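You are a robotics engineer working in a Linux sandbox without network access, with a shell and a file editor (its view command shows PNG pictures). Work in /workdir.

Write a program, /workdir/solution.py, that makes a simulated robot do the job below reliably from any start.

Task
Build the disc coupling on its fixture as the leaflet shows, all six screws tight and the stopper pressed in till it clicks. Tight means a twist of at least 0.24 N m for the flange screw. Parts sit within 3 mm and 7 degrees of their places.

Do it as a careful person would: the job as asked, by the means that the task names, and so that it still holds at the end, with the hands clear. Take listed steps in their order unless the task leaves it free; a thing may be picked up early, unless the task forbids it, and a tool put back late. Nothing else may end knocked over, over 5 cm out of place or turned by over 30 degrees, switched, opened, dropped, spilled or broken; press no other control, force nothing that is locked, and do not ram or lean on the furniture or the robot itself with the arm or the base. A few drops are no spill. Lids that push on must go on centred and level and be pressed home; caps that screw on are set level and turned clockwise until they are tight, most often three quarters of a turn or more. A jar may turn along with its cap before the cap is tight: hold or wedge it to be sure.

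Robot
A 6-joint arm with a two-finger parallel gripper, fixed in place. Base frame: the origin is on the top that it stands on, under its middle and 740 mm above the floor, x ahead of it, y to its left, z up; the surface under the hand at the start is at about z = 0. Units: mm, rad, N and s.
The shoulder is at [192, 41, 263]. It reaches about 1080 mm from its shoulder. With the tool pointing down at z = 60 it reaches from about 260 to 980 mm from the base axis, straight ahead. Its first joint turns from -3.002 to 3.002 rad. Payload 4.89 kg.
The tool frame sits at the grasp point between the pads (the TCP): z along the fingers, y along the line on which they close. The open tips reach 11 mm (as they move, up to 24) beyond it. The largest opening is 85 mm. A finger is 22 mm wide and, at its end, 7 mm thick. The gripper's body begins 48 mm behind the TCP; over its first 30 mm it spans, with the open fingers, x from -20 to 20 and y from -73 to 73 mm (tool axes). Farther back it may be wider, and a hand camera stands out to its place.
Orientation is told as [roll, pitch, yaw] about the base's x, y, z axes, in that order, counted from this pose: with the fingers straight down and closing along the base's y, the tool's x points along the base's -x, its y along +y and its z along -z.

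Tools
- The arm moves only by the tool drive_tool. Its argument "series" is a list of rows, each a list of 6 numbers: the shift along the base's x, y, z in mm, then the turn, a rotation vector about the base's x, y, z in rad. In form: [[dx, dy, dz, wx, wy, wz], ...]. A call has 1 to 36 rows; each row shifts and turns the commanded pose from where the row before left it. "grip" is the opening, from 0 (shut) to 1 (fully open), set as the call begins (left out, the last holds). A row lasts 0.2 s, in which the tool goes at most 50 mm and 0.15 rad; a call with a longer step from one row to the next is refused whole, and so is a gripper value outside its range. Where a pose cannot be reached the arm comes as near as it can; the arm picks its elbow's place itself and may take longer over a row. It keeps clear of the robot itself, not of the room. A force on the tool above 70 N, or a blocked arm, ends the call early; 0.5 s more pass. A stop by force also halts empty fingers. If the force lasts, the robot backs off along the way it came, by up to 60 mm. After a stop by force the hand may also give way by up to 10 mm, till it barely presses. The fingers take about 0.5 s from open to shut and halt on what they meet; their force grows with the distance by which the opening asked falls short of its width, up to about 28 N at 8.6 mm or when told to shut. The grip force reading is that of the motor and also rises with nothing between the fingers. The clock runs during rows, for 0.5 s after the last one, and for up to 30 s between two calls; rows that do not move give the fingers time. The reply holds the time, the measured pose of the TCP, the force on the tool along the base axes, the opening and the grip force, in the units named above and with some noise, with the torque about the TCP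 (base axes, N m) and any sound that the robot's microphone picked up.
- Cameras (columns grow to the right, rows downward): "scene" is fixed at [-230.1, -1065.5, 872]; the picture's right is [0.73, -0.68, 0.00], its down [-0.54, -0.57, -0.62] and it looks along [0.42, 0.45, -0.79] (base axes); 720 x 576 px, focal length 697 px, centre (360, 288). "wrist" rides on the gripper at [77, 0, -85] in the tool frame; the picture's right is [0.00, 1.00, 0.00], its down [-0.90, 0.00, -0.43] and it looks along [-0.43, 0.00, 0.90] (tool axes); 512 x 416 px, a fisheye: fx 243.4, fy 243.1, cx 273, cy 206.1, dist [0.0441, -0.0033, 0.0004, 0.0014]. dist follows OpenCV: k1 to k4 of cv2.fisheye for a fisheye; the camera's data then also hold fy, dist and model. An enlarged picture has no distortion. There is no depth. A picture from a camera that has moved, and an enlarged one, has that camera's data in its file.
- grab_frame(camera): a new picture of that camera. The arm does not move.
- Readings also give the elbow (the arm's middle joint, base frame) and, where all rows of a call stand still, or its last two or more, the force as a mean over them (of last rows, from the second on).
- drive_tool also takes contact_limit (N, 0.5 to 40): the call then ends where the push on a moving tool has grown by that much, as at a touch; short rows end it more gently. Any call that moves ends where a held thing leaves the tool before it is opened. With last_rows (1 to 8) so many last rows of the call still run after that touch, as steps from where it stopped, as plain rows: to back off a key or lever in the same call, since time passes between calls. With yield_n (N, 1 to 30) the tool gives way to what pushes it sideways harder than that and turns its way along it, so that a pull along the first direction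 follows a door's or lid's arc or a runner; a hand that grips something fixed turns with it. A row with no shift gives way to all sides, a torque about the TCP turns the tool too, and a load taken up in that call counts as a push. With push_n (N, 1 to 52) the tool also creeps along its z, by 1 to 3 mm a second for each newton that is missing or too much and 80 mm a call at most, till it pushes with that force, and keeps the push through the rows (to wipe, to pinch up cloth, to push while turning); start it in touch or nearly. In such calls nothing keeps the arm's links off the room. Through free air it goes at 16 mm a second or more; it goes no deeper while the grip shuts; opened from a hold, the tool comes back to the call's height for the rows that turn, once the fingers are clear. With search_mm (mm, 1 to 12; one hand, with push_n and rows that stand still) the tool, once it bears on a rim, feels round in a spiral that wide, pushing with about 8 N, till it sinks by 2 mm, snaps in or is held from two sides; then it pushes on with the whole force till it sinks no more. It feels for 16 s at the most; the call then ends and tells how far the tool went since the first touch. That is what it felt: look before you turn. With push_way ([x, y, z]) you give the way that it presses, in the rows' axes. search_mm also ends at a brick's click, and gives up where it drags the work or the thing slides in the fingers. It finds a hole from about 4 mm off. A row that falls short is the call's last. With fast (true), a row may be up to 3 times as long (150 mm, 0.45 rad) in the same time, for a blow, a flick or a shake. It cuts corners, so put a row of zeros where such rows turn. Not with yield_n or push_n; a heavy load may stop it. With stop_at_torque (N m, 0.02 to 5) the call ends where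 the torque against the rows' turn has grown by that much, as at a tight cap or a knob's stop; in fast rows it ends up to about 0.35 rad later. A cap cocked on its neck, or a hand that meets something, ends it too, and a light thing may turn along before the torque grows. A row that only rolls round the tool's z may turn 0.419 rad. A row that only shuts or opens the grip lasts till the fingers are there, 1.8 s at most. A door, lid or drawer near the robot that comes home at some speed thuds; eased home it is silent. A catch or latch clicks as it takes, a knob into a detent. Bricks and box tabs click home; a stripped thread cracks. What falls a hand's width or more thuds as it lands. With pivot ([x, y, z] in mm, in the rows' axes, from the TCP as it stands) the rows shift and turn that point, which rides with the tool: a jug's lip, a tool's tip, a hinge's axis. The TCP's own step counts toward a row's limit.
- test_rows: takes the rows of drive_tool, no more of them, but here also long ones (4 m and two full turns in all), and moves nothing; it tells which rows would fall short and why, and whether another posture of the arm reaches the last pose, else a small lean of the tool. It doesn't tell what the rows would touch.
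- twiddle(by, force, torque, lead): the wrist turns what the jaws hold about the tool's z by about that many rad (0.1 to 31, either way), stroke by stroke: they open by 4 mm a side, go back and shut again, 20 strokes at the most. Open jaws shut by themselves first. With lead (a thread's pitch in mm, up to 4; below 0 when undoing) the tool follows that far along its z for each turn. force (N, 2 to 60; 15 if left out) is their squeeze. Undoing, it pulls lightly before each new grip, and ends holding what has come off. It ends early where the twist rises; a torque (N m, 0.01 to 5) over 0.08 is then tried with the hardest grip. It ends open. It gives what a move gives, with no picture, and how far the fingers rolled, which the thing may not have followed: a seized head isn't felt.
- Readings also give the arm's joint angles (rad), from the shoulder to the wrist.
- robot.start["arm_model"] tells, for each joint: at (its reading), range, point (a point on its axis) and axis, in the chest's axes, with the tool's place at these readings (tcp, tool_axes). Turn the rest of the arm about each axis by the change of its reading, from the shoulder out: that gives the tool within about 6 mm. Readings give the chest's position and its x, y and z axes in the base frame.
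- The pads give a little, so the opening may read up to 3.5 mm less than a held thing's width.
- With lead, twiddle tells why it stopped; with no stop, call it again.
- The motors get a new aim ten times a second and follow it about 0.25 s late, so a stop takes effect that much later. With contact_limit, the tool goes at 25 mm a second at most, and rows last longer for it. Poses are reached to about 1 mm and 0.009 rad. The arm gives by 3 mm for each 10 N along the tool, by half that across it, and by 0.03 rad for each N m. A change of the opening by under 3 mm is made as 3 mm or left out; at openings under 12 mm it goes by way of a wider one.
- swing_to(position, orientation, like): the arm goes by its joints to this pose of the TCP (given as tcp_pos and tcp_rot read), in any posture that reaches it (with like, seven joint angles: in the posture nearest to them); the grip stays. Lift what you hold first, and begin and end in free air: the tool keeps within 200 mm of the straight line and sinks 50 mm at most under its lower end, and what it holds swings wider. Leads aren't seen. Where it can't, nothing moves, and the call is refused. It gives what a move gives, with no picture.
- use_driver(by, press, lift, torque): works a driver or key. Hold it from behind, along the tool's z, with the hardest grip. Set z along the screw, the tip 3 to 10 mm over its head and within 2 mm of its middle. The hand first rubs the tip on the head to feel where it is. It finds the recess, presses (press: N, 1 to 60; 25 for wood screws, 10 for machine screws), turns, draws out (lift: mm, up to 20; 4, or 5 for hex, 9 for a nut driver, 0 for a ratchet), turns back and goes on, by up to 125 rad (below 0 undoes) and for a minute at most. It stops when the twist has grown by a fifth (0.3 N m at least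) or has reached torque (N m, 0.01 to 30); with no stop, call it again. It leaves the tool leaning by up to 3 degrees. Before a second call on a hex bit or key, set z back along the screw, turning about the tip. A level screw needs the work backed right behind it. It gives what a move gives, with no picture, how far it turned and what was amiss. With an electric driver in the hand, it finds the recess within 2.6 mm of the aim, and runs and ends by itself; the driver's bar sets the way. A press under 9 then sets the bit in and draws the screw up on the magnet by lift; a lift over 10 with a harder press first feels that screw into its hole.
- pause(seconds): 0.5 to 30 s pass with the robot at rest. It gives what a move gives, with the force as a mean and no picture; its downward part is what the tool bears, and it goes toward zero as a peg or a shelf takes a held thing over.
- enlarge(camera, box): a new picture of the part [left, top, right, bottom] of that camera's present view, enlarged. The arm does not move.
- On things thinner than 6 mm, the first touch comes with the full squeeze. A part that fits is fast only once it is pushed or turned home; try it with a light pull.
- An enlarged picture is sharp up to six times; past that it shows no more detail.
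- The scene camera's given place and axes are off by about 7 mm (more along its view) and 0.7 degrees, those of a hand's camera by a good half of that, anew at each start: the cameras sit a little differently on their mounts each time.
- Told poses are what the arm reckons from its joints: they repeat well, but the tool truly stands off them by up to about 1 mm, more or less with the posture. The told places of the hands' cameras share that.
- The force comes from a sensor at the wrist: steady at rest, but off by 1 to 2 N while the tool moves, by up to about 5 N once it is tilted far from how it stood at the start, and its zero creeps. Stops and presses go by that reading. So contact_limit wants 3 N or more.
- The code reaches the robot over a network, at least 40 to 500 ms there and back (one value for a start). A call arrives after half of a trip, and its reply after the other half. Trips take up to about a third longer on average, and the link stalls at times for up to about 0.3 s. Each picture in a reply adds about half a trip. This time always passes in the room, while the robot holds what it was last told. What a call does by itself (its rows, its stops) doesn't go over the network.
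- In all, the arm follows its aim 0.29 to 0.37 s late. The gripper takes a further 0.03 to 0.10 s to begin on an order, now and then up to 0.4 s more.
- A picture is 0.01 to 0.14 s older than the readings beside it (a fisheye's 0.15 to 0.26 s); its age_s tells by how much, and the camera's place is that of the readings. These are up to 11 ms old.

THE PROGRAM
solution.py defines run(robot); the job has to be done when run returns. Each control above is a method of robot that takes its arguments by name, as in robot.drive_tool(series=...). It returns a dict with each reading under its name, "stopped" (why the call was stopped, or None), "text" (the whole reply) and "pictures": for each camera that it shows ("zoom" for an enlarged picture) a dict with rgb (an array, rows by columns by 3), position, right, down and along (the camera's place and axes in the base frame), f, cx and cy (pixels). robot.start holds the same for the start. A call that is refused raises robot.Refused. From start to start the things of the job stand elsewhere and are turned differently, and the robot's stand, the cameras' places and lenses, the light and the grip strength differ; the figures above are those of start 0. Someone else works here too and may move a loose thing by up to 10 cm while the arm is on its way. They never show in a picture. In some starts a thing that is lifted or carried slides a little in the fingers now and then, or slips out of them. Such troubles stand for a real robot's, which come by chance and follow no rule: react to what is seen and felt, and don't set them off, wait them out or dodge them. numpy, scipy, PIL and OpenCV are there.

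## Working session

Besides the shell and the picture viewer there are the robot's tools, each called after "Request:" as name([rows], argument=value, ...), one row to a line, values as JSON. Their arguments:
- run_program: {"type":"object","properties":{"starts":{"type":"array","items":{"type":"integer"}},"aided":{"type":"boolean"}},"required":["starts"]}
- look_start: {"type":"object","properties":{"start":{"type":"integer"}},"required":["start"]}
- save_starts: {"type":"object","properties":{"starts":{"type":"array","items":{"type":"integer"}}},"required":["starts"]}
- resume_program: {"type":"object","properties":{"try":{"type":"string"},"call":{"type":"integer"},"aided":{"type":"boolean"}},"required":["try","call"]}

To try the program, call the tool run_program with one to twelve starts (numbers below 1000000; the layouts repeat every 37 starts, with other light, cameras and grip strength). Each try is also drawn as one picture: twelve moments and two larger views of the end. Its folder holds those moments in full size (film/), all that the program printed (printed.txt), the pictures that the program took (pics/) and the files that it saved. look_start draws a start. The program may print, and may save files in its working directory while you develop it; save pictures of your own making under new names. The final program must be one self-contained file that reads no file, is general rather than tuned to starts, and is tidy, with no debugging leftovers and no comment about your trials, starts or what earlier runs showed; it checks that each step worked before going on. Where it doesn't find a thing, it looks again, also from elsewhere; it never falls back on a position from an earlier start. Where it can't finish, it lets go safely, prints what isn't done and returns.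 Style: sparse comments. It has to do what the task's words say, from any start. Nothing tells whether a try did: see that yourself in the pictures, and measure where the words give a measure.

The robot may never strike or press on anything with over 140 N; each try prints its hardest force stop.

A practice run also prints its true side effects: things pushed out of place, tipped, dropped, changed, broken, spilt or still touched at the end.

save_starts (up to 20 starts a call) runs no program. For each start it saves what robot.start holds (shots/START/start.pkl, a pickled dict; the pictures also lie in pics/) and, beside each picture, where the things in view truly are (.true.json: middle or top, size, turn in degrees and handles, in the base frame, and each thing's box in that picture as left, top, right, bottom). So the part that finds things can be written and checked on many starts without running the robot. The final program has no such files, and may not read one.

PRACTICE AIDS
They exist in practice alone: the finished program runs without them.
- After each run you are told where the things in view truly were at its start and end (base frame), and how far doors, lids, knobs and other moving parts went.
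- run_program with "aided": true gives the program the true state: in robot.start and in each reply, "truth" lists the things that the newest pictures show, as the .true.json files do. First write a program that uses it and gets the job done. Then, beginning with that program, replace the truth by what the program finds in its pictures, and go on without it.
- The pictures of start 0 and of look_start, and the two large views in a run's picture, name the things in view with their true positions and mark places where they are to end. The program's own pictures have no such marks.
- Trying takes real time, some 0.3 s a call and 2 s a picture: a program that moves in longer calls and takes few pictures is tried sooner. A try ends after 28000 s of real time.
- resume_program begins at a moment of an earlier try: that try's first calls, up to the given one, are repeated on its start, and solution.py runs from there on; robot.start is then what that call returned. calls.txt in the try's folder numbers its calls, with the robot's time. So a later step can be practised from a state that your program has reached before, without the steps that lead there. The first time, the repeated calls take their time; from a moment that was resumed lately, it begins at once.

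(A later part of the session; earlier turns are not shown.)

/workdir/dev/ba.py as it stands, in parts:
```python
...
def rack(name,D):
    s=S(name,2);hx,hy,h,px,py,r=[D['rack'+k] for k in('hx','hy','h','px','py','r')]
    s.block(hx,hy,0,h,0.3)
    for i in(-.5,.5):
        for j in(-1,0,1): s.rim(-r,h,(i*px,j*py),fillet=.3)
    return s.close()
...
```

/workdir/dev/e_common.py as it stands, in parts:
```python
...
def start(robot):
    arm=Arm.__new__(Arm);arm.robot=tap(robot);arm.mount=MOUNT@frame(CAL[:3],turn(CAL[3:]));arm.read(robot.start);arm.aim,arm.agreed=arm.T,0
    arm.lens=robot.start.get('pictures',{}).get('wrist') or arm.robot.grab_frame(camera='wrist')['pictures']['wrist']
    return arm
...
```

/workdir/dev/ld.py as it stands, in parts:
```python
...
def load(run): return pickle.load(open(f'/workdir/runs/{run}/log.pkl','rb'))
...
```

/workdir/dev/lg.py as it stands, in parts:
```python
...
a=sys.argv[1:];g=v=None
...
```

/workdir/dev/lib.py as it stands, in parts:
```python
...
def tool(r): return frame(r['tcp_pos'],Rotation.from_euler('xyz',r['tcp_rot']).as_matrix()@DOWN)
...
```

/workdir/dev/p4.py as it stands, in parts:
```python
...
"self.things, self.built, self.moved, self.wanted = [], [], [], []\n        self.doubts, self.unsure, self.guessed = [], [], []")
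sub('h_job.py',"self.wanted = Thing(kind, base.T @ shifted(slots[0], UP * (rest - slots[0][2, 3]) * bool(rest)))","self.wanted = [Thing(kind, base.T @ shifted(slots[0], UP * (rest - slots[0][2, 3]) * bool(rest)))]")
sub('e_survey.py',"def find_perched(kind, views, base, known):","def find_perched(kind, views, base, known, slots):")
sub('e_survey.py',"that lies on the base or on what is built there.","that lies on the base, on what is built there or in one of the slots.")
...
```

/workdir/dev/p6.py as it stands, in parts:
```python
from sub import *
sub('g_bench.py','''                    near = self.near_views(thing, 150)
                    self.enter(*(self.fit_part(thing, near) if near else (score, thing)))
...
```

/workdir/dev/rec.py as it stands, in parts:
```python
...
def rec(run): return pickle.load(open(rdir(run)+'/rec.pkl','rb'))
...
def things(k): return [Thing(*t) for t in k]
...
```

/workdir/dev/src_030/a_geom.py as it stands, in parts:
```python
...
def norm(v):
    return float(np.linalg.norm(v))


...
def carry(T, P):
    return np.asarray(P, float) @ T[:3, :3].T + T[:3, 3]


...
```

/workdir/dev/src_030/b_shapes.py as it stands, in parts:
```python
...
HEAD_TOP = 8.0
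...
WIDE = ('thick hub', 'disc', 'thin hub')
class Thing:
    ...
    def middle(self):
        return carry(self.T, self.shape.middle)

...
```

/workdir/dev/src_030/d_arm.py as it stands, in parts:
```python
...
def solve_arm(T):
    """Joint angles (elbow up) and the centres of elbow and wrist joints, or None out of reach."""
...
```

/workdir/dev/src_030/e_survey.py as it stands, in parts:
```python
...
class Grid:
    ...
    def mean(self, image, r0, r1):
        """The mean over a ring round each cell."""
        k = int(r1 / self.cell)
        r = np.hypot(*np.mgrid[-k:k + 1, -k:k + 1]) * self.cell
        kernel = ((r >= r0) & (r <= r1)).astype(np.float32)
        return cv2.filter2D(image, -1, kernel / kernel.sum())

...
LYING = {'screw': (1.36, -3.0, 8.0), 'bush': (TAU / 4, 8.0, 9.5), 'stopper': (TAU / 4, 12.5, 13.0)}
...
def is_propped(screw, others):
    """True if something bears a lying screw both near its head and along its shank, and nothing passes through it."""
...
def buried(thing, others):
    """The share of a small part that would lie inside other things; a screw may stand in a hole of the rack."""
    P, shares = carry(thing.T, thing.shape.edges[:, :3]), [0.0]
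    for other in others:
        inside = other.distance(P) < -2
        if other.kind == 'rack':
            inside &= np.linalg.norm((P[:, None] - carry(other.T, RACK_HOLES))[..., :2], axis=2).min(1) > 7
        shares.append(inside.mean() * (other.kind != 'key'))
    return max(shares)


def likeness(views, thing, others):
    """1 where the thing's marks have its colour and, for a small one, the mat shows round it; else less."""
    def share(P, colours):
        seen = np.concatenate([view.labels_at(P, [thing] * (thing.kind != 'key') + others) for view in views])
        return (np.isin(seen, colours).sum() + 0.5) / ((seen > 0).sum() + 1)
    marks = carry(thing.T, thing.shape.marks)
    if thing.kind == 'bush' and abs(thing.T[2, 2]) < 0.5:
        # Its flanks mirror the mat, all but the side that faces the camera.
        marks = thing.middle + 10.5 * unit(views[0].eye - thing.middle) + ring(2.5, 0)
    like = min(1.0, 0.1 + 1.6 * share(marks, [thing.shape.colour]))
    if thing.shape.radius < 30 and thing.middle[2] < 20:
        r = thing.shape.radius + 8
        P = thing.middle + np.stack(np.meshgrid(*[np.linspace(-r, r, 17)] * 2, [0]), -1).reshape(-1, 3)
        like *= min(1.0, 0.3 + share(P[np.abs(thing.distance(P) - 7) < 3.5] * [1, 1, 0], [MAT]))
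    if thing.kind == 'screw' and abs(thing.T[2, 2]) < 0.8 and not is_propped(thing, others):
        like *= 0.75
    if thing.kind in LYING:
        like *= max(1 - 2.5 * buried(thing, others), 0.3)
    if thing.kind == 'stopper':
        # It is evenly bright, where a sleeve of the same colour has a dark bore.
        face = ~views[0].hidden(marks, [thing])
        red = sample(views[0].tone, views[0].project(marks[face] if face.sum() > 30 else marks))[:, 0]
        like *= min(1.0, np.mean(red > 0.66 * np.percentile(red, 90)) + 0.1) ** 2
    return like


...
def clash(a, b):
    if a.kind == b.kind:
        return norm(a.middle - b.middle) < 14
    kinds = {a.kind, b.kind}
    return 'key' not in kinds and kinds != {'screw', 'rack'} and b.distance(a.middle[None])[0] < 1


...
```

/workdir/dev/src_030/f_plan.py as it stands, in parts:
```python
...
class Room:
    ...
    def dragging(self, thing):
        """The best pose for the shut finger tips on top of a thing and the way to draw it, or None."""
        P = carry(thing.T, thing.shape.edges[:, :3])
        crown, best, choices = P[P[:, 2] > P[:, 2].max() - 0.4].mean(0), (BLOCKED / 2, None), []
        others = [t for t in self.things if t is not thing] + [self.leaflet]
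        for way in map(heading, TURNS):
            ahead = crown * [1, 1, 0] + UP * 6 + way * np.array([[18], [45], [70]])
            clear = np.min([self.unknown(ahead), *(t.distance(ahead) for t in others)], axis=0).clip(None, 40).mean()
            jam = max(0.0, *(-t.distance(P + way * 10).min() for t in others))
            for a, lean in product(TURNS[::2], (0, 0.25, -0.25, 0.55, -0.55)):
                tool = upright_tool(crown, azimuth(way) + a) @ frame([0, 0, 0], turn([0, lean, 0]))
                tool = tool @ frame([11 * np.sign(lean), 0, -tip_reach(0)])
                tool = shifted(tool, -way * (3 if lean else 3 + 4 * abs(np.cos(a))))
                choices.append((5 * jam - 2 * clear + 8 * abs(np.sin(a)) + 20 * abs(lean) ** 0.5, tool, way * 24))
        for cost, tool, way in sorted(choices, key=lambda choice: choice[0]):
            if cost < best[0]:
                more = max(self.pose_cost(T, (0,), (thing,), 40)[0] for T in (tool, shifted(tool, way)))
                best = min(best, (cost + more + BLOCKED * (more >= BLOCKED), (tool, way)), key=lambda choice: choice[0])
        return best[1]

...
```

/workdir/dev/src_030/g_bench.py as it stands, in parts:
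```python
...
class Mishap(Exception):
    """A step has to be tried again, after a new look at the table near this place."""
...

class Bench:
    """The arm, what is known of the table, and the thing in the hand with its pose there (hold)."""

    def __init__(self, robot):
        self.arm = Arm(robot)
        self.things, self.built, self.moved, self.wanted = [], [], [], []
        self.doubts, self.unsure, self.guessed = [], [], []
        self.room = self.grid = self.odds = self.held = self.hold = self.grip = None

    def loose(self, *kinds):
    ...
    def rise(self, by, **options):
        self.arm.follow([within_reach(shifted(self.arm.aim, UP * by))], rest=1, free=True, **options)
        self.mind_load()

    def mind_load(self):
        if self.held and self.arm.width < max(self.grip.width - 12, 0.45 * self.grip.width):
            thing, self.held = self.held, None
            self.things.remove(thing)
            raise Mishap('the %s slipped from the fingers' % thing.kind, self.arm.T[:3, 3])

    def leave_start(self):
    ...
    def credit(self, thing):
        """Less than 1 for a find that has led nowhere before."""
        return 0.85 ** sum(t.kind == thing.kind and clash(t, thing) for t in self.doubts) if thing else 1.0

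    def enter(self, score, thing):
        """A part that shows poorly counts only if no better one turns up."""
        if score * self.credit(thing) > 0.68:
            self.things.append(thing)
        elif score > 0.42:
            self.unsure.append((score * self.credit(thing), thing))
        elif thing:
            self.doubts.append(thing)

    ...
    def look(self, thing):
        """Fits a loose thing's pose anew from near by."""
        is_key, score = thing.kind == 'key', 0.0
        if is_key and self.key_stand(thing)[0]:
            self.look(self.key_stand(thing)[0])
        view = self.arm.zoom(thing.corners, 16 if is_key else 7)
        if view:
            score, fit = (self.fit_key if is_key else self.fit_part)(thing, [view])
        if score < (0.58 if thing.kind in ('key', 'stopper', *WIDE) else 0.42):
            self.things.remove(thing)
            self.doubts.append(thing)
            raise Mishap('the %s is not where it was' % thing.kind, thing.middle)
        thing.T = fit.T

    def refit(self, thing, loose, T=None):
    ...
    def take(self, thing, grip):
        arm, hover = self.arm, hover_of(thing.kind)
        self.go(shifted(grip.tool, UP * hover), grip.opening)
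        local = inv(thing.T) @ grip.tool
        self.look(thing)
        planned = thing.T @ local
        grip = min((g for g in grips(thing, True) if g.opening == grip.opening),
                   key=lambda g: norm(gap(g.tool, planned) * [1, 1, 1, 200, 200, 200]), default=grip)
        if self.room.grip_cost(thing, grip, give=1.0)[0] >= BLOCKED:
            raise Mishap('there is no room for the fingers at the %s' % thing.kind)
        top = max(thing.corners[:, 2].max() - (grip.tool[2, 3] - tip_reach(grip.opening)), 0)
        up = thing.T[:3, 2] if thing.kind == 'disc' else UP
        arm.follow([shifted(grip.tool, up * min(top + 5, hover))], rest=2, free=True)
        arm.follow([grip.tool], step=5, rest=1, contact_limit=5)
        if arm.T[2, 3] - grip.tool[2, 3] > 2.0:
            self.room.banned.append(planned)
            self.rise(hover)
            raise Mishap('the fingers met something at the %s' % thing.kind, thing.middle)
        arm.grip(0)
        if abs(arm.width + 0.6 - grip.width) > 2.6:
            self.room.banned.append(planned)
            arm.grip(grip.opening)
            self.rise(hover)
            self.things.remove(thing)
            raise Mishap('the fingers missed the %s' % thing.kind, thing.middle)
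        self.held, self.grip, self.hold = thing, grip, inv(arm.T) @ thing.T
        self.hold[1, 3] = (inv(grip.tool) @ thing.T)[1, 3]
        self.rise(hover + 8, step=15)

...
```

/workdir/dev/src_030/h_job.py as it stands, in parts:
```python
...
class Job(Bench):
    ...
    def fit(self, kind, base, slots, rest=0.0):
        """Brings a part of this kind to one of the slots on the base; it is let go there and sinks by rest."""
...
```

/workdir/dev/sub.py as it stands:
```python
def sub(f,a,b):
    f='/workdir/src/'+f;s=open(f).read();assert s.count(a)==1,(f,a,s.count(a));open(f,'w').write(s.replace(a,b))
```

View /workdir/v/o.png

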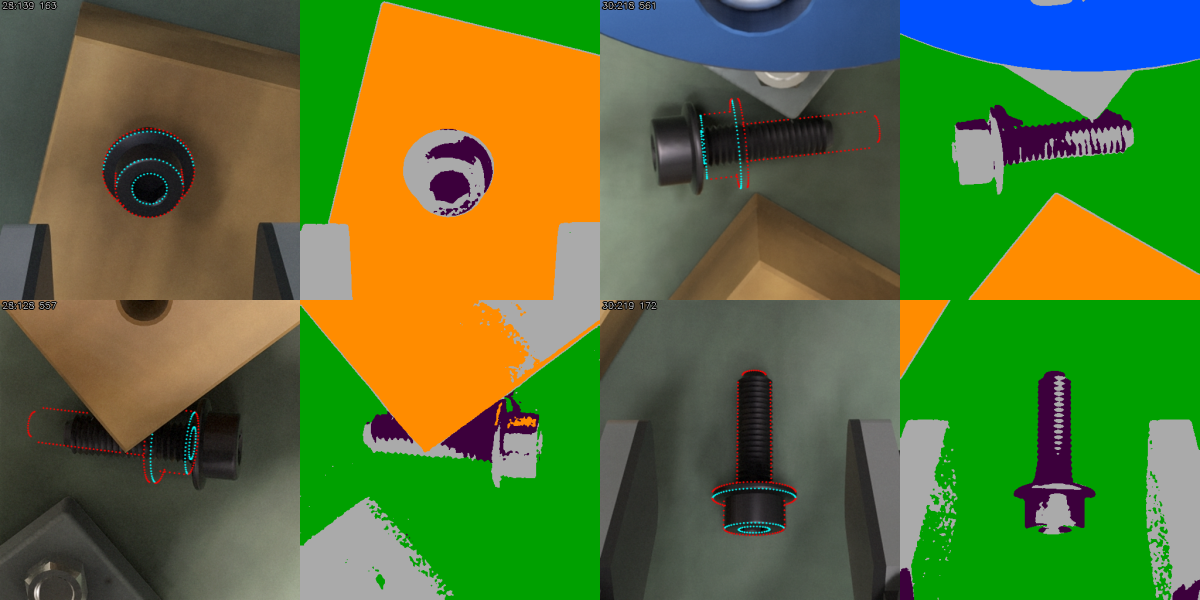

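```bash
cd /workdir/dev; cat > p8.py <<'E'
from sub import *
sub('e_survey.py','''    if a.kind == b.kind:
        return norm(a.middle - b.middle) < 14
''','''    if a.kind == b.kind:
        return norm(a.middle - b.middle) < 14 or a.kind == 'screw' and norm((a.T - b.T)[:3, 3]) < 11
''')
sub('e_survey.py','''    P, shares = carry(thing.T, thing.shape.edges[:, :3]), [0.0]
''','''    P = carry(thing.T, thing.shape.edges[:, :3])
    shares = [np.mean(P[:, 2] < -3)]
''')
sub('e_survey.py','''"""The share of a small part that would lie inside other things; a screw may stand in a hole of the rack."""''','''"""The share of a small part that would lie inside the table or other things, but for the rack's holes."""''')
sub('e_survey.py','''    if thing.kind == 'screw' and abs(thing.T[2, 2]) < 0.8 and not is_propped(thing, others):
        like *= 0.75
''','''    if thing.kind == 'screw' and abs(thing.T[2, 2]) < 0.8 and not is_propped(thing, others):
        like *= 0.75
    if thing.kind == 'screw' and thing.T[2, 2] < -0.8 and thing.T[2, 3] > HEAD_TOP + 4:
        like *= 0.8
''')
sub('g_bench.py','''        return 0.85 ** sum(t.kind == thing.kind and clash(t, thing) for t in self.doubts) if thing else 1.0
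''','''        count = sum(t.kind == thing.kind and clash(t, thing) for t in self.doubts) if thing else 0
        return (0.92 if count and is_low(thing) else 0.82) ** count
''')
sub('g_bench.py','''class Bench:
''','''def is_low(thing):
    return thing.kind in LYING and thing.middle[2] < 30


class Bench:
''')
sub('g_bench.py','''        if score < (0.58 if thing.kind in ('key', 'stopper', *WIDE) else 0.42):
            self.things.remove(thing)
            self.doubts.append(thing)
            raise Mishap('the %s is not where it was' % thing.kind, thing.middle)
        thing.T = fit.T
''','''        if score > (0.58 if thing.kind in ('key', 'stopper', *WIDE) else 0.42):
            thing.T = fit.T
        elif not is_low(thing) or self.credit(thing) == 1:
            # A small part that was found at the same place once more is tried with the fingers.
            self.dismiss(thing)
            raise Mishap('the %s is not where it was' % thing.kind, thing.middle)
''')
sub('g_bench.py','''    def enter(self, score, thing):
''','''    def dismiss(self, thing):
        self.things.remove(thing)
        self.doubts.append(thing)

    def enter(self, score, thing):
''')
sub('g_bench.py','''            self.rise(hover)
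            self.things.remove(thing)
            raise Mishap('the fingers missed''','''            self.rise(hover)
            self.dismiss(thing)
            raise Mishap('the fingers missed''')
sub('h_job.py','''            self.things.remove(thing)
            self.doubts.append(thing)
''','''            self.dismiss(thing)
''')
E
python p8.py; python lg.py 30:188 0 2000 -g "did not get|go\[" | grep -B6 -A3 "did not get" | cut -c1-260 | head -30
```

```text
447 < insert !! the arm did not get to its place
447 < move_key !! the arm did not get to its place
```

```bash
cd /workdir/dev; grep -n "" ../runs/030_start188/log.txt | grep -B12 -A14 "insert !! the arm did not" | cut -c1-330; cat ../src/d_arm.py
```

```text
866:  > lower [ 871.2 -455.7    5. ] y-30.8 z[-0.0, 0.0, 1.0] 35.58
867:#440 t816 move_key>insert>feel_in>lower [series=4] [859.1, -449.1, 144.6] j6 -0.12 F[0.7, -1.3, -0.8] T[0.18, 0.09, 0.03] w15.6 g40 cpu0.0 dt0.7 out of reach, approached as far as the arm can: row 1 (row 1: joint 3 at its end (1 is at the shoulder); short by 4.0 mm and 0.0 rad)
868:#441 t818 move_key>insert>feel_in>lower [series=23 contact_limit=6] [860.0, -449.2, 142.1] j6 -0.12 F[0.4, -0.8, 0.4] T[0.16, 0.02, 0.01] w15.6 g41 cpu0.0 dt1.5 stopped in row 5: the force on the tool changed by as much as was asked; the commanded pose now lies on the row's line, as far along as the tool got
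869:  < lower 36.48
870:#442 t820 move_key>insert>feel_in>rise [series=4] [852.7, -445.5, 144.5] j6 -0.12 F[0.6, -1.7, -0.7] T[0.26, 0.06, 0.03] w15.6 g41 cpu0.0 dt1.0 
871:  > lower [ 866.4 -452.8    5. ] y-30.8 z[-0.0, 0.0, 1.0] 35.48
872:#443 t821 move_key>insert>feel_in>lower [series=3] [858.9, -449.3, 145.0] j6 -0.13 F[0.3, -0.7, -0.3] T[0.13, 0.02, 0.03] w15.6 g41 cpu0.0 dt0.6 out of reach, approached as far as the arm can: row 1 (row 1: joint 3 at its end (1 is at the shoulder); short by 9.0 mm and 0.0 rad)
873:#444 t823 move_key>insert>feel_in>lower [series=22 contact_limit=6] [859.0, -449.0, 142.2] j6 -0.13 F[0.4, -1.9, 0.9] T[0.24, 0.06, 0.02] w15.6 g41 cpu0.0 dt1.1 stopped in row 5: the force on the tool changed by as much as was asked; the commanded pose now lies on the row's line, as far along as the tool got
874:  < lower 36.58
875:#445 t824 stow_key>move_key>insert>rise [series=4] [852.2, -445.3, 152.0] j6 -0.13 F[0.7, -1.1, -1.0] T[0.21, 0.06, 0.01] w15.6 g41 cpu0.0 dt1.0 
876:#446 t826 stow_key>move_key>insert>go [series=7] [856.5, -446.8, 159.3] j6 -0.12 F[0.7, -1.5, 0.1] T[0.24, 0.09, -0.01] w15.6 g41 cpu0.0 dt1.4 out of reach, approached as far as the arm can: row 5 (row 5: joint 3 at its end (1 is at the shoulder); short by 16.0 mm and 0.0 rad)
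877:#447 t828 stow_key>move_key>insert>go [series=2 contact_limit=10] [856.4, -447.8, 157.6] j6 -0.12 F[0.2, -1.4, -0.4] T[0.23, 0.03, 0.02] w15.6 g41 cpu0.0 dt0.8 out of reach, approached as far as the arm can: row 1 (row 1: joint 3 at its end (1 is at the shoulder); short by 15.0 mm and 0.017 rad)
878:  < insert !! the arm did not get to its place
879:  < move_key !! the arm did not get to its place
880:  > move_key True
881:  > check_hold 
882:#448 stow_key>move_key>check_hold pic cpu3.6
883:    key_fit 0.90
884:  < check_hold True hold [ -1.1   0.  100.6] y180.0 z[0.01, -0.0, -1.0]
885:  > insert <rack [ 790.  -277.5    0.9] y45.1 z[-0.001, -0.0, 1.0]> [ 773.  -294.5    5. ] y-30.0 z[0.0, 0.0, 1.0] 18.30 4.00
886:#449 t835 stow_key>move_key>insert>go [series=10] [780.6, -298.0, 134.0] j6 -0.04 F[0.99, -1.25, -0.38] T[0.17, 0.06, 0.0] w15.6 g41 cpu0.2 dt2.1 
887:  > check_hold 
888:#450 stow_key>move_key>insert>check_hold pic cpu0.0
889:    key_fit 0.93
890:  < check_hold True hold [ -1.2  -0.  100.7] y-180.0 z[0.009, -0.0, -1.0]
891:#451 stow_key>move_key>insert>look pic cpu0.1
892:    fitted(fit_part) rack score 0.97 moved [-0.5   0.24  0.01] [-0.0, -0.0, 0.001] 


# ---------------------------------------------------------------- the arm

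DOWN = np.diag([-1.0, 1.0, -1.0])
FIRST_AXIS = np.array([60.0, 0.0, 263.0])
UPPER_ARM, FOREARM, WRIST_OFFSET, WRIST_LINK, TOOL_LENGTH = 425.0, 392.0, 134.0, 100.0, 242.1
JOINT_LOW = np.array([-2.9, -1.5, 0.16, -1.05, 0.3, -2.98])
JOINT_HIGH = np.array([2.9, 1.85, 2.55, 4.6, 2.84, 2.98])


def solve_arm(T):
    """Joint angles (elbow up) and the centres of elbow and wrist joints, or None out of reach."""
    x, z = T[:3, 0], T[:3, 2]
    wrist = T[:3, 3] - TOOL_LENGTH * z
    w = wrist - FIRST_AXIS
    if np.hypot(w[0], w[1]) < 2 * WRIST_OFFSET:
        return None
    q1 = azimuth(w) - np.arcsin(WRIST_OFFSET / np.hypot(w[0], w[1]))
    out, side = heading(q1), heading(q1 + TAU / 4)
    link = unit(np.cross(z, side))
    far, high = (w - WRIST_LINK * link) @ out, (w - WRIST_LINK * link)[2]
    bend = (far ** 2 + high ** 2 - UPPER_ARM ** 2 - FOREARM ** 2) / (2 * UPPER_ARM * FOREARM)
    if abs(bend) > 1:
        return None
    q3 = np.arccos(bend)
    q2 = np.arctan2(far, high) - np.arctan2(FOREARM * np.sin(q3), UPPER_ARM + FOREARM * bend)
    q4 = q2 + q3 + np.arctan2(link[2], link @ out)
    q5 = np.arccos(np.clip(z @ side, -1, 1))
    q6 = np.arctan2(np.cross(-link, x) @ z, -link @ x)
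    elbow = FIRST_AXIS + UPPER_ARM * (np.sin(q2) * out + np.cos(q2) * UP)
    second = wrist - WRIST_LINK * link
    return np.array([q1, q2, q3, q4, q5, q6]), np.array([elbow, second - WRIST_OFFSET * side, second, wrist])


def allowed(q):
    """Within the joints' ranges, and with the elbow clear of the mast that stands behind the arm."""
    mast = np.interp(q[1], [0.48, 0.72, 0.85, 0.9, 0.95], [-1.87, -2.0, -2.12, -2.22, -2.9])
    return bool(((q > JOINT_LOW) & (q < JOINT_HIGH)).all() and q[0] > mast)


def reachable(T):
    found = solve_arm(T)
    return found is not None and allowed(found[0])


def rolled(T, a):
    return T @ frame([0, 0, 0], turn(UP * a))


def swung(T, a):
    """The pose after a turn of the first joint."""
    return frame(FIRST_AXIS) @ flat(0, 0, 0, a) @ frame(-FIRST_AXIS) @ T


def steps_between(A, B, step, twist):
    """Poses from A to B on a straight line, the last joint turning the way that its range allows."""
    d = B[:3, 3] - A[:3, 3]
    lean = turn_of(swing(A[:3, 2], B[:3, 2])) if angle(A[:3, 2], B[:3, 2]) > 1e-5 else np.zeros(3)
    roll = yaw_of(inv(frame(B[:3, 3], turn(lean) @ A[:3, :3])) @ B)

    def at(t, roll):
        return rolled(frame(A[:3, 3] + t * d, turn(t * lean) @ A[:3, :3]), t * roll)
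    joints = [solve_arm(at(t, roll)) for t in np.linspace(0, 1, 2 + int(abs(roll) * 2 + norm(d) / 150))]
    last = np.array([j[0][5] for j in joints if j is not None])
    if len(last) > 1:
        roll += TAU * round((last[-1] - np.unwrap(last)[-1]) / TAU)
    n = int(max(1, np.ceil(norm(d) / step), np.ceil(np.hypot(norm(lean), roll) / twist)))
    return [at(t, roll) for t in np.linspace(0, 1, n + 1)[1:]]


class Arm:
    """Rows move the commanded pose, so that pose (aim) is reckoned beside the measured one (T)."""

    def __init__(self, robot):
        self.robot = robot
        self.mount, self.offsets, self.clicked = MOUNT, [], False
        self.lens = robot.start['pictures']['wrist']
        self.read(robot.start)
        self.aim, self.agreed = self.T, 1

    def read(self, reply):
        self.reply = reply
        self.T = frame(reply['tcp_pos'], Rotation.from_euler('xyz', reply['tcp_rot']).as_matrix() @ DOWN)
        self.width = reply['width']
        self.force = np.array(reply.get('mean force', reply['contact_force']), float)
        self.torque = np.array(reply['torque'], float)
        self.roll = reply['joint angles'][-1]
        self.clicked |= any(line.startswith('heard') and ('snap' in line or 'click' in line)
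                            for line in reply.get('text', '').split('\n'))
        return reply

    def run(self, poses, free=False, **options):
        """One row to each pose. Gives True when all rows ran."""
        for k in range(0, len(poses), 36):
            rows, aim = [], self.aim
            for T in poses[k:k + 36]:
                row = gap(aim, T)
                row = np.r_[row[:3].round(1), row[3:].round(3)]
                rows.append([float(v) for v in row])
                aim = nudged(aim, row)
            reply = self.read(self.robot.drive_tool(series=rows, **options))
            options.pop('grip', None)
            self.aim, off = aim, gap(aim, self.T)
            short = reply['stopped'] or 'out of reach' in reply['text']
            if short or 'search_mm' in options:
                self.aim, self.agreed = self.T, 0
            elif 'push_n' in options:
                self.aim, self.agreed = shifted(aim, UP * off[2]), 0
            elif free:
                self.agreed = 1 if norm(off[:3]) > 1.6 or norm(off[3:]) > 0.015 else self.agreed + 1
                self.aim = nudged(aim, off / min(self.agreed, 5))
            if short:
                return False
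        return True

    def follow(self, poses, step=45.0, twist=0.14, rest=0, **options):
        path = [self.aim]
        for T in poses:
            path += steps_between(path[-1], T, step, twist)
        return self.run(path[1:] + path[-1:] * rest, **options)

    def grip(self, width, rest=3):
        self.run([self.aim] * rest, grip=float(np.clip(width / 85.1, 0, 1)))

    def zoom(self, points, margin=4.0):
        """An enlarged wrist picture that holds these points, or None if they are out of view."""
        q = carry(inv(self.T @ self.mount), points)
        lens = self.lens
        uv = fisheye(q, lens['dist']) * [lens['f'], lens['fy']] + [lens['cx'], lens['cy']]
        size = np.array(lens['rgb'].shape[1::-1])
        uv = np.clip(uv, 0, size)
        pad = margin * lens['f'] / np.linalg.norm(q, axis=1).min()
        middle, half = (uv.max(0) + uv.min(0)) / 2, max(np.ptp(uv, axis=0).max() / 2 + pad, 43)
        if not ((middle > 15) & (middle < size - 15)).all():
            return None
        return self.enlarge([*np.maximum(middle - half, 0), *np.minimum(middle + half, size)])

    def enlarge(self, box):
        picture = self.robot.enlarge(camera='wrist', box=[int(round(v)) for v in box])['pictures']['zoom']
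        self.offsets.append(gap(MOUNT, inv(self.T) @ camera_pose(picture)))
        return View(picture, self.mount, self.width, nudged(MOUNT, np.median(self.offsets, axis=0)))
```

```bash
cd /workdir/dev; sed -n '832,858p' ../runs/030_start188/log.txt | cut -c1-250; echo ...; grep -n "" ../runs/030_start188/log.txt | grep -A60 "> stow_key holder$" | grep -v "pic cpu" | cut -c1-220 | head -60
```

```text
  > insert <holder [ 869.1 -454.2    0.3] y45.4 z[0.0, -0.0, 1.0]> [ 869.1 -454.2    5. ] y-30.9 z[0.0, 0.0, 1.0] 36.50 4.00
#421 t790 stow_key>move_key>insert>go [series=24] [870.6, -454.7, 148.2] j6 -0.12 F[0.17, -0.85, -0.32] T[0.15, 0.04, 0.02] w15.6 g41 cpu0.3 dt5.2 
  > check_hold 
#422 stow_key>move_key>insert>check_hold pic cpu0.0
    key_fit 0.92
  < check_hold True hold [ -1.1   0.  100.6] y-180.0 z[0.01, -0.0, -1.0]
#423 stow_key>move_key>insert>look pic cpu0.1
    fitted(fit_part) holder score 0.90 moved [-0.22 -0.08 -0.01] [-0.0, -0.0, 0.001] 
#424 t792 stow_key>move_key>insert [series=2] [869.3, -454.3, 149.1] j6 -0.12 F[0.6, -1.2, -0.2] T[0.2, 0.08, 0.04] w15.6 g41 cpu0.2 dt1.2 out of reach, approached as far as the arm can: row 1 (row 1: joint 3 at its end (1 is at the shoulder); short 
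  > lower [ 868.8 -454.3    5. ] y-30.8 z[-0.0, 0.0, 1.0] 36.50
#425 t793 stow_key>move_key>insert>lower [series=3] [868.0, -453.5, 147.8] j6 -0.12 F[0.6, -1.0, -0.6] T[0.17, 0.05, 0.01] w15.6 g40 cpu0.0 dt1.3 out of reach, approached as far as the arm can: row 1 (row 1: joint 3 at its end (1 is at the shoulder);
#426 t795 stow_key>move_key>insert>lower [series=23 contact_limit=6] [867.6, -453.8, 141.8] j6 -0.12 F[0.9, -1.4, 1.0] T[0.22, 0.1, 0.03] w15.6 g41 cpu0.0 dt1.9 stopped in row 7: the force on the tool changed by as much as was asked; the commanded po
  < lower 36.18
#427 t797 move_key>insert>feel_in>rise [series=4] [861.0, -450.1, 144.3] j6 -0.12 F[0.6, -0.8, -0.6] T[0.14, 0.07, -0.01] w15.6 g41 cpu0.0 dt1.4 
  > lower [ 870.1 -455.     5. ] y-30.8 z[-0.0, 0.0, 1.0] 35.18
#428 t798 move_key>insert>feel_in>lower [series=3] [863.4, -451.3, 144.7] j6 -0.12 F[-0.2, -0.9, -1.0] T[0.15, -0.03, 0.01] w15.6 g41 cpu0.0 dt0.8 out of reach, approached as far as the arm can: row 1 (row 1: joint 3 at its end (1 is at the shoulder)
#429 t800 move_key>insert>feel_in>lower [series=22 contact_limit=6] [863.3, -451.4, 142.1] j6 -0.12 F[0.7, -1.6, 0.3] T[0.23, 0.08, 0.0] w15.6 g41 cpu0.0 dt1.5 stopped in row 5: the force on the tool changed by as much as was asked; the commanded pos
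  < lower 36.48
#430 t801 move_key>insert>feel_in>rise [series=4] [856.8, -447.0, 145.2] j6 -0.12 F[0.5, -1.3, -0.7] T[0.19, 0.05, 0.03] w15.6 g41 cpu0.0 dt1.1 
  > lower [ 867.5 -453.5    5. ] y-30.8 z[-0.0, 0.0, 1.0] 35.48
#431 t802 move_key>insert>feel_in>lower [series=3] [860.2, -449.6, 144.6] j6 -0.12 F[0.2, -1.2, -0.8] T[0.19, 0.02, 0.02] w15.6 g41 cpu0.0 dt1.1 out of reach, approached as far as the arm can: row 1 (row 1: joint 3 at its end (1 is at the shoulder); 
#432 t804 move_key>insert>feel_in>lower [series=22 contact_limit=6] [860.6, -449.9, 142.3] j6 -0.12 F[0.3, -1.2, 0.8] T[0.11, 0.04, 0.01] w15.6 g41 cpu0.0 dt1.5 stopped in row 6: the force on the tool changed by as much as was asked; the commanded po
  < lower 36.68
#433 t806 move_key>insert>feel_in>rise [series=4] [853.2, -445.8, 145.0] j6 -0.12 F[0.4, -0.8, -0.6] T[0.15, 0.02, 0.02] w15.6 g40 cpu0.0 dt1.1 
  > lower [ 869.6 -453.1    5. ] y-30.8 z[-0.0, 0.0, 1.0] 35.68
#434 t807 move_key>insert>feel_in>lower [series=3] [860.2, -448.2, 144.9] j6 -0.12 F[0.2, -1.2, -0.6] T[0.19, -0.01, 0.02] w15.6 g40 cpu0.0 dt0.7 out of reach, approached as far as the arm can: row 1 (row 1: joint 3 at its end (1 is at the shoulder);
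#435 t809 move_key>insert>feel_in>lower [series=23 contact_limit=6] [860.1, -448.8, 142.1] j6 -0.12 F[0.1, -1.6, 1.6] T[0.22, 0.0, 0.03] w15.6 g41 cpu0.0 dt1.1 stopped in row 5: the force on the tool changed by as much as was asked; the commanded pos
...
1597:  > stow_key holder
1598:  > persist  putting the key away
1599:  > move_key True
1600:  > check_hold 
1602:    key_fit 0.83
1603:  < check_hold True hold [  6.3  -0.3 102.6] y180.0 z[-0.049, 0.001, -0.999]
1604:  > insert <rack [ 789.1 -277.7    0.9] y45.2 z[-0.001, -0.0, 1.0]> [ 772.2 -294.7    5. ] y0.0 z[0.0, 0.0, 1.0] 18.30 4.00
1605:#800 t1565 stow_key>move_key>insert>go [series=20] [781.5, -294.3, 135.9] j6 -0.57 F[0.89, -2.0, -0.64] T[0.22, 0.06, 0.02] w15.6 g41 cpu0.3 dt4.8 
1606:  > check_hold 
1608:    key_fit 0.94
1609:  < check_hold True hold [ -1.7  -0.1 105.7] y-180.0 z[0.013, 0.0, -1.0]
1611:    fitted(fit_part) rack score 0.96 moved [-0.45 -0.23  0.04] [0.0, -0.0, -0.001] 
1612:#803 t1567 stow_key>move_key>insert [series=2] [770.8, -294.9, 135.6] j6 -0.57 F[0.9, -1.2, -0.7] T[0.18, 0.13, 0.01] w15.6 g41 cpu0.2 dt1.2 
1613:  > lower [ 771.7 -294.9    5. ] y-0.0 z[-0.0, -0.0, 1.0] 18.30
1614:#804 t1569 stow_key>move_key>insert>lower [series=3] [771.0, -295.4, 133.3] j6 -0.57 F[0.64, -1.57, -0.91] T[0.22, 0.11, 0.01] w15.6 g42 cpu0.0 dt1.1 
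1615:#805 t1570 stow_key>move_key>insert>lower [series=13 contact_limit=6] [771.1, -295.1, 128.6] j6 -0.57 F[0.1, -1.6, -0.6] T[0.24, -0.01, 0.0] w15.6 g41 cpu0.0 dt1.4 stopped in row 5: the force on the tool changed by 
1616:  < lower 17.82
1617:#806 t1572 move_key>insert>feel_in>rise [series=2] [771.4, -295.0, 131.7] j6 -0.57 F[0.7, -1.7, -1.1] T[0.25, 0.08, -0.02] w15.6 g41 cpu0.0 dt1.0 
1618:  > lower [ 773.2 -294.9    5. ] y-0.0 z[-0.0, -0.0, 1.0] 16.82
1619:#807 t1573 move_key>insert>feel_in>lower [series=3] [773.0, -294.4, 132.1] j6 -0.56 F[0.73, -1.85, -0.96] T[0.27, 0.08, -0.01] w15.6 g40 cpu0.0 dt1.1 
1620:#808 t1577 move_key>insert>feel_in>lower [series=13 contact_limit=6] [772.9, -294.7, 111.0] j6 -0.56 F[-0.8, -1.2, 3.3] T[0.28, 0.08, -0.01] w15.6 g41 cpu0.0 dt2.5 
1621:  < lower 0.22
1622:  < insert True
1623:#809 t1579 stow_key>move_key>let_go>grip [series=3 grip=0.32] [772.9, -294.7, 111.0] j6 -0.56 F[-0.13, -1.39, -0.25] T[0.22, 0.03, 0.01] w27.2 g0 cpu0.0 dt1.2 
1624:#810 t1581 stow_key>move_key>let_go>rise [series=5] [772.9, -295.0, 164.4] j6 -0.56 F[0.3, -1.7, -0.8] T[0.25, 0.03, 0.0] w27.2 g0 cpu0.0 dt1.1 
1626:    fitted(fit_part) rack score 0.92 moved [-0.65 -0.14 -0.02] [0.0, 0.0, -0.002] 
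1628:    key_fit 0.95 [ 771.8 -294.9    5.4] y-0.4 z[-0.084, -0.049, 0.995]
1629:  < move_key None
1630:  > move_key True
1631:  > take <key [ 771.8 -294.9    5.4] y-0.4 z[-0.084, -0.049, 0.995]> <grip lean12 w16/34 c5>
1632:#813 t1587 stow_key>move_key>take>go [series=4 grip=0.40] [764.6, -299.5, 153.8] j6 -0.61 F[1.35, -1.64, 0.05] T[0.26, 0.11, 0.08] w34.3 g0 cpu3.6 dt2.4 
1634:    fitted(fit_part) rack score 0.95 moved [ 0.16 -0.   -0.03] [-0.0, 0.0, -0.001] 
1636:    key_fit 0.96 [ 772.  -294.6    5.6] y-0.2 z[-0.084, -0.05, 0.995]
1637:#816 t1590 stow_key>move_key>take [series=3] [764.5, -299.5, 145.4] j6 -0.61 F[0.91, -1.49, 0.1] T[0.22, 0.06, 0.05] w34.3 g0 cpu0.1 dt0.8 
1638:#817 t1593 stow_key>move_key>take [series=11 contact_limit=5] [764.2, -299.5, 99.7] j6 -0.61 F[0.8, -1.6, -0.7] T[0.24, 0.07, 0.07] w34.3 g0 cpu0.0 dt1.4 
1639:#818 t1594 stow_key>move_key>take>grip [series=3 grip=0.00] [764.2, -299.5, 99.9] j6 -0.61 F[0.92, -1.83, -0.22] T[0.26, 0.05, 0.07] w15.6 g41 cpu0.0 dt1.4 
1640:#819 t1597 stow_key>move_key>take>rise [series=6] [764.0, -299.3, 162.5] j6 -0.61 F[0.9, -2.3, -1.3] T[0.34, 0.09, 0.07] w15.6 g40 cpu0.0 dt1.8 
1641:  < take None hold [11.1 -0.  94.1] y180.0 z[-0.115, 0.005, -0.993]
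1642:  > check_hold 
1644:    key_fit 0.96
1645:  < check_hold True hold [ 9.1  0.1 94.4] y-180.0 z[-0.1, -0.001, -0.995]
1646:  > insert <holder [ 868.8 -454.2    0.3] y45.4 z[0.0, -0.0, 1.0]> [ 868.8 -454.3    5. ] y-30.9 z[0.0, 0.0, 1.0] 36.50 4.00
1647:#821 t1600 stow_key>move_key>insert>go [series=11] [874.8, -457.8, 146.6] j6 -0.12 F[0.76, -1.58, -0.8] T[0.21, 0.08, 0.03] w15.6 g40 cpu0.2 dt2.8 
1648:  > check_hold 
1650:    key_fit 0.95
1651:  < check_hold True hold [ 9.1  0.2 94.4] y-180.0 z[-0.1, -0.001, -0.995]
1653:    fitted(fit_part) holder score 0.89 moved [-0.15 -0.1  -0.04] [-0.0, -0.0, -0.001] 
1654:#824 t1603 stow_key>move_key>insert [series=2] [868.3, -454.3, 146.2] j6 -0.12 F[0.5, -1.2, -1.5] T[0.18, 0.05, 0.02] w15.6 g40 cpu0.1 dt1.0 
1655:  > lower [ 868.7 -454.4    5. ] y-31.0 z[-0.0, 0.0, 1.0] 36.50
1656:#825 t1604 stow_key>move_key>insert>lower [series=3] [868.4, -454.1, 140.0] j6 -0.12 F[0.79, -1.46, -0.8] T[0.24, 0.11, 0.02] w15.6 g41 cpu0.0 dt1.2 
1657:#826 t1610 stow_key>move_key>insert>lower [series=22 contact_limit=6] [868.9, -454.6, 100.4] j6 -0.12 F[-0.2, -1.1, 3.2] T[0.29, 0.03, 0.04] w15.6 g41 cpu0.0 dt5.1 
```

```bash
cd /workdir/dev; cat > t94.py <<'E'
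from rec import *
import os
print(pickle.load(open('/workdir/shots/0/start.pkl','rb'))['arm_model'])
reach=lambda q:np.sqrt(425**2+392**2+2*425*392*np.cos(q))
for d in sorted(glob.glob('/workdir/runs/030*')+glob.glob('/workdir/runs/028*')):
    run=os.path.basename(d);rows=[]
    try: R=rec(run)
    except Exception: continue
    for r in R:
        if r['what']=='move':
            q=r['reply']['joint angles'];q3=q[3] if len(q)==7 else q[2]
            if q3<0.55:
                T=tool(r['reply']);f=solve_arm(T)
                if f is not None: rows.append((q3,f[0][2],reach(f[0][2])-reach(q3)))
    if rows:
        rows=np.array(rows);print(run,len(rows),'min read %.3f min model %.3f'%(rows[:,0].min(),rows[:,1].min()),'model-real reach',np.percentile(rows[:,2],[0,50,100]).round(1))
    rec.cache_clear()
E
python t94.py; grep -c "out of reach" ../runs/030*/log.txt
```

```text
{'at': [-1.26536, 0.29618, 0.0, 1.62211, 1.91794, 1.5708, -1.26554], 'range': [[-2.96706, 2.96706], [-1.65806, 1.95477], [0.0, 0.0], [0.03491, 2.86234], [-1.15192, 4.76475], [-2.96706, 2.96706], [-3.05433, 3.05433]], 'point': [[60.0, 0.0, 0.0], [191.6, 41.5, 0.0], [191.6, 41.5, 0.0], [104.0, -116.2, 406.5], [214.8, -467.7, 273.1], [335.9, -429.5, 273.1], [365.9, -524.9, 173.0]], 'axis': [[0.0, 0.0, 1.0], [0.9537, 0.3006, 0.0], [0.0, 0.0, 0.0], [0.9537, 0.3006, 0.0], [-0.9537, -0.3006, 0.0], [-0.3006, 0.9537, 0.0003], [-0.0002, 0.0003, -1.0]], 'slides': [False, False, False, False, False, False, False], 'tcp': [365.9, -524.8, 31.0], 'tool_axes': [[-1.0, -0.0001, 0.0002], [-0.0001, 1.0, 0.0003], [-0.0002, 0.0003, -1.0]]}
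028_start126 30 min read 0.330 min model 0.328 model-real reach [-0.2  0.   0.4]
028_start128 11 min read 0.463 min model 0.461 model-real reach [-0.2 -0.1  0.2]
028_start129 17 min read 0.321 min model 0.323 model-real reach [-0.4  0.1  0.4]
028_start130 32 min read 0.147 min model 0.140 model-real reach [-0.3  0.1  0.3]
028_start132 39 min read 0.220 min model 0.224 model-real reach [-0.5 -0.   0.4]
028_start133 19 min read 0.419 min model 0.418 model-real reach [-0.5 -0.1  0.2]
028_start134 32 min read 0.358 min model 0.356 model-real reach [-0.4  0.   0.4]
028_start135 23 min read 0.353 min model 0.350 model-real reach [-0.1  0.   0.4]
028_start136 12 min read 0.312 min model 0.319 model-real reach [-0.6  0.   0.3]
028_start139 25 min read 0.408 min model 0.411 model-real reach [-0.4 -0.1  0.4]
030_start185 23 min read 0.195 min model 0.196 model-real reach [-0.5 -0.   0.3]
030_start188 39 min read 0.021 min model 0.017 model-real reach [-0.3  0.1  0.3]
030_start196 13 min read 0.302 min model 0.301 model-real reach [-0.3  0.   0.2]
030_start197 28 min read 0.426 min model 0.423 model-real reach [-0.4 -0.1  0.4]
030_start204 20 min read 0.241 min model 0.244 model-real reach [-0.6 -0.1  0.3]
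030_start207 20 min read 0.178 min model 0.178 model-real reach [-0.4 -0.1  0.4]
030_start208 39 min read 0.332 min model 0.331 model-real reach [-0.4  0.1  0.3]
030_start215 24 min read 0.159 min model 0.157 model-real reach [-0.2  0.1  0.3]
030_start216 1 min read 0.504 min model 0.501 model-real reach [0.3 0.3 0.3]
030_start217 16 min read 0.476 min model 0.476 model-real reach [-0.3  0.   0.4]
030_start219 5 min read 0.464 min model 0.461 model-real reach [-0.5 -0.   0.3]
../runs/030_start185/log.txt:0
../runs/030_start188/log.txt:10
../runs/030_start196/log.txt:0
../runs/030_start197/log.txt:0
../runs/030_start204/log.txt:0
../runs/030_start207/log.txt:0
../runs/030_start208/log.txt:0
../runs/030_start215/log.txt:0
../runs/030_start216/log.txt:0
../runs/030_start217/log.txt:0
../runs/030_start218/log.txt:0
../runs/030_start219/log.txt:0
```

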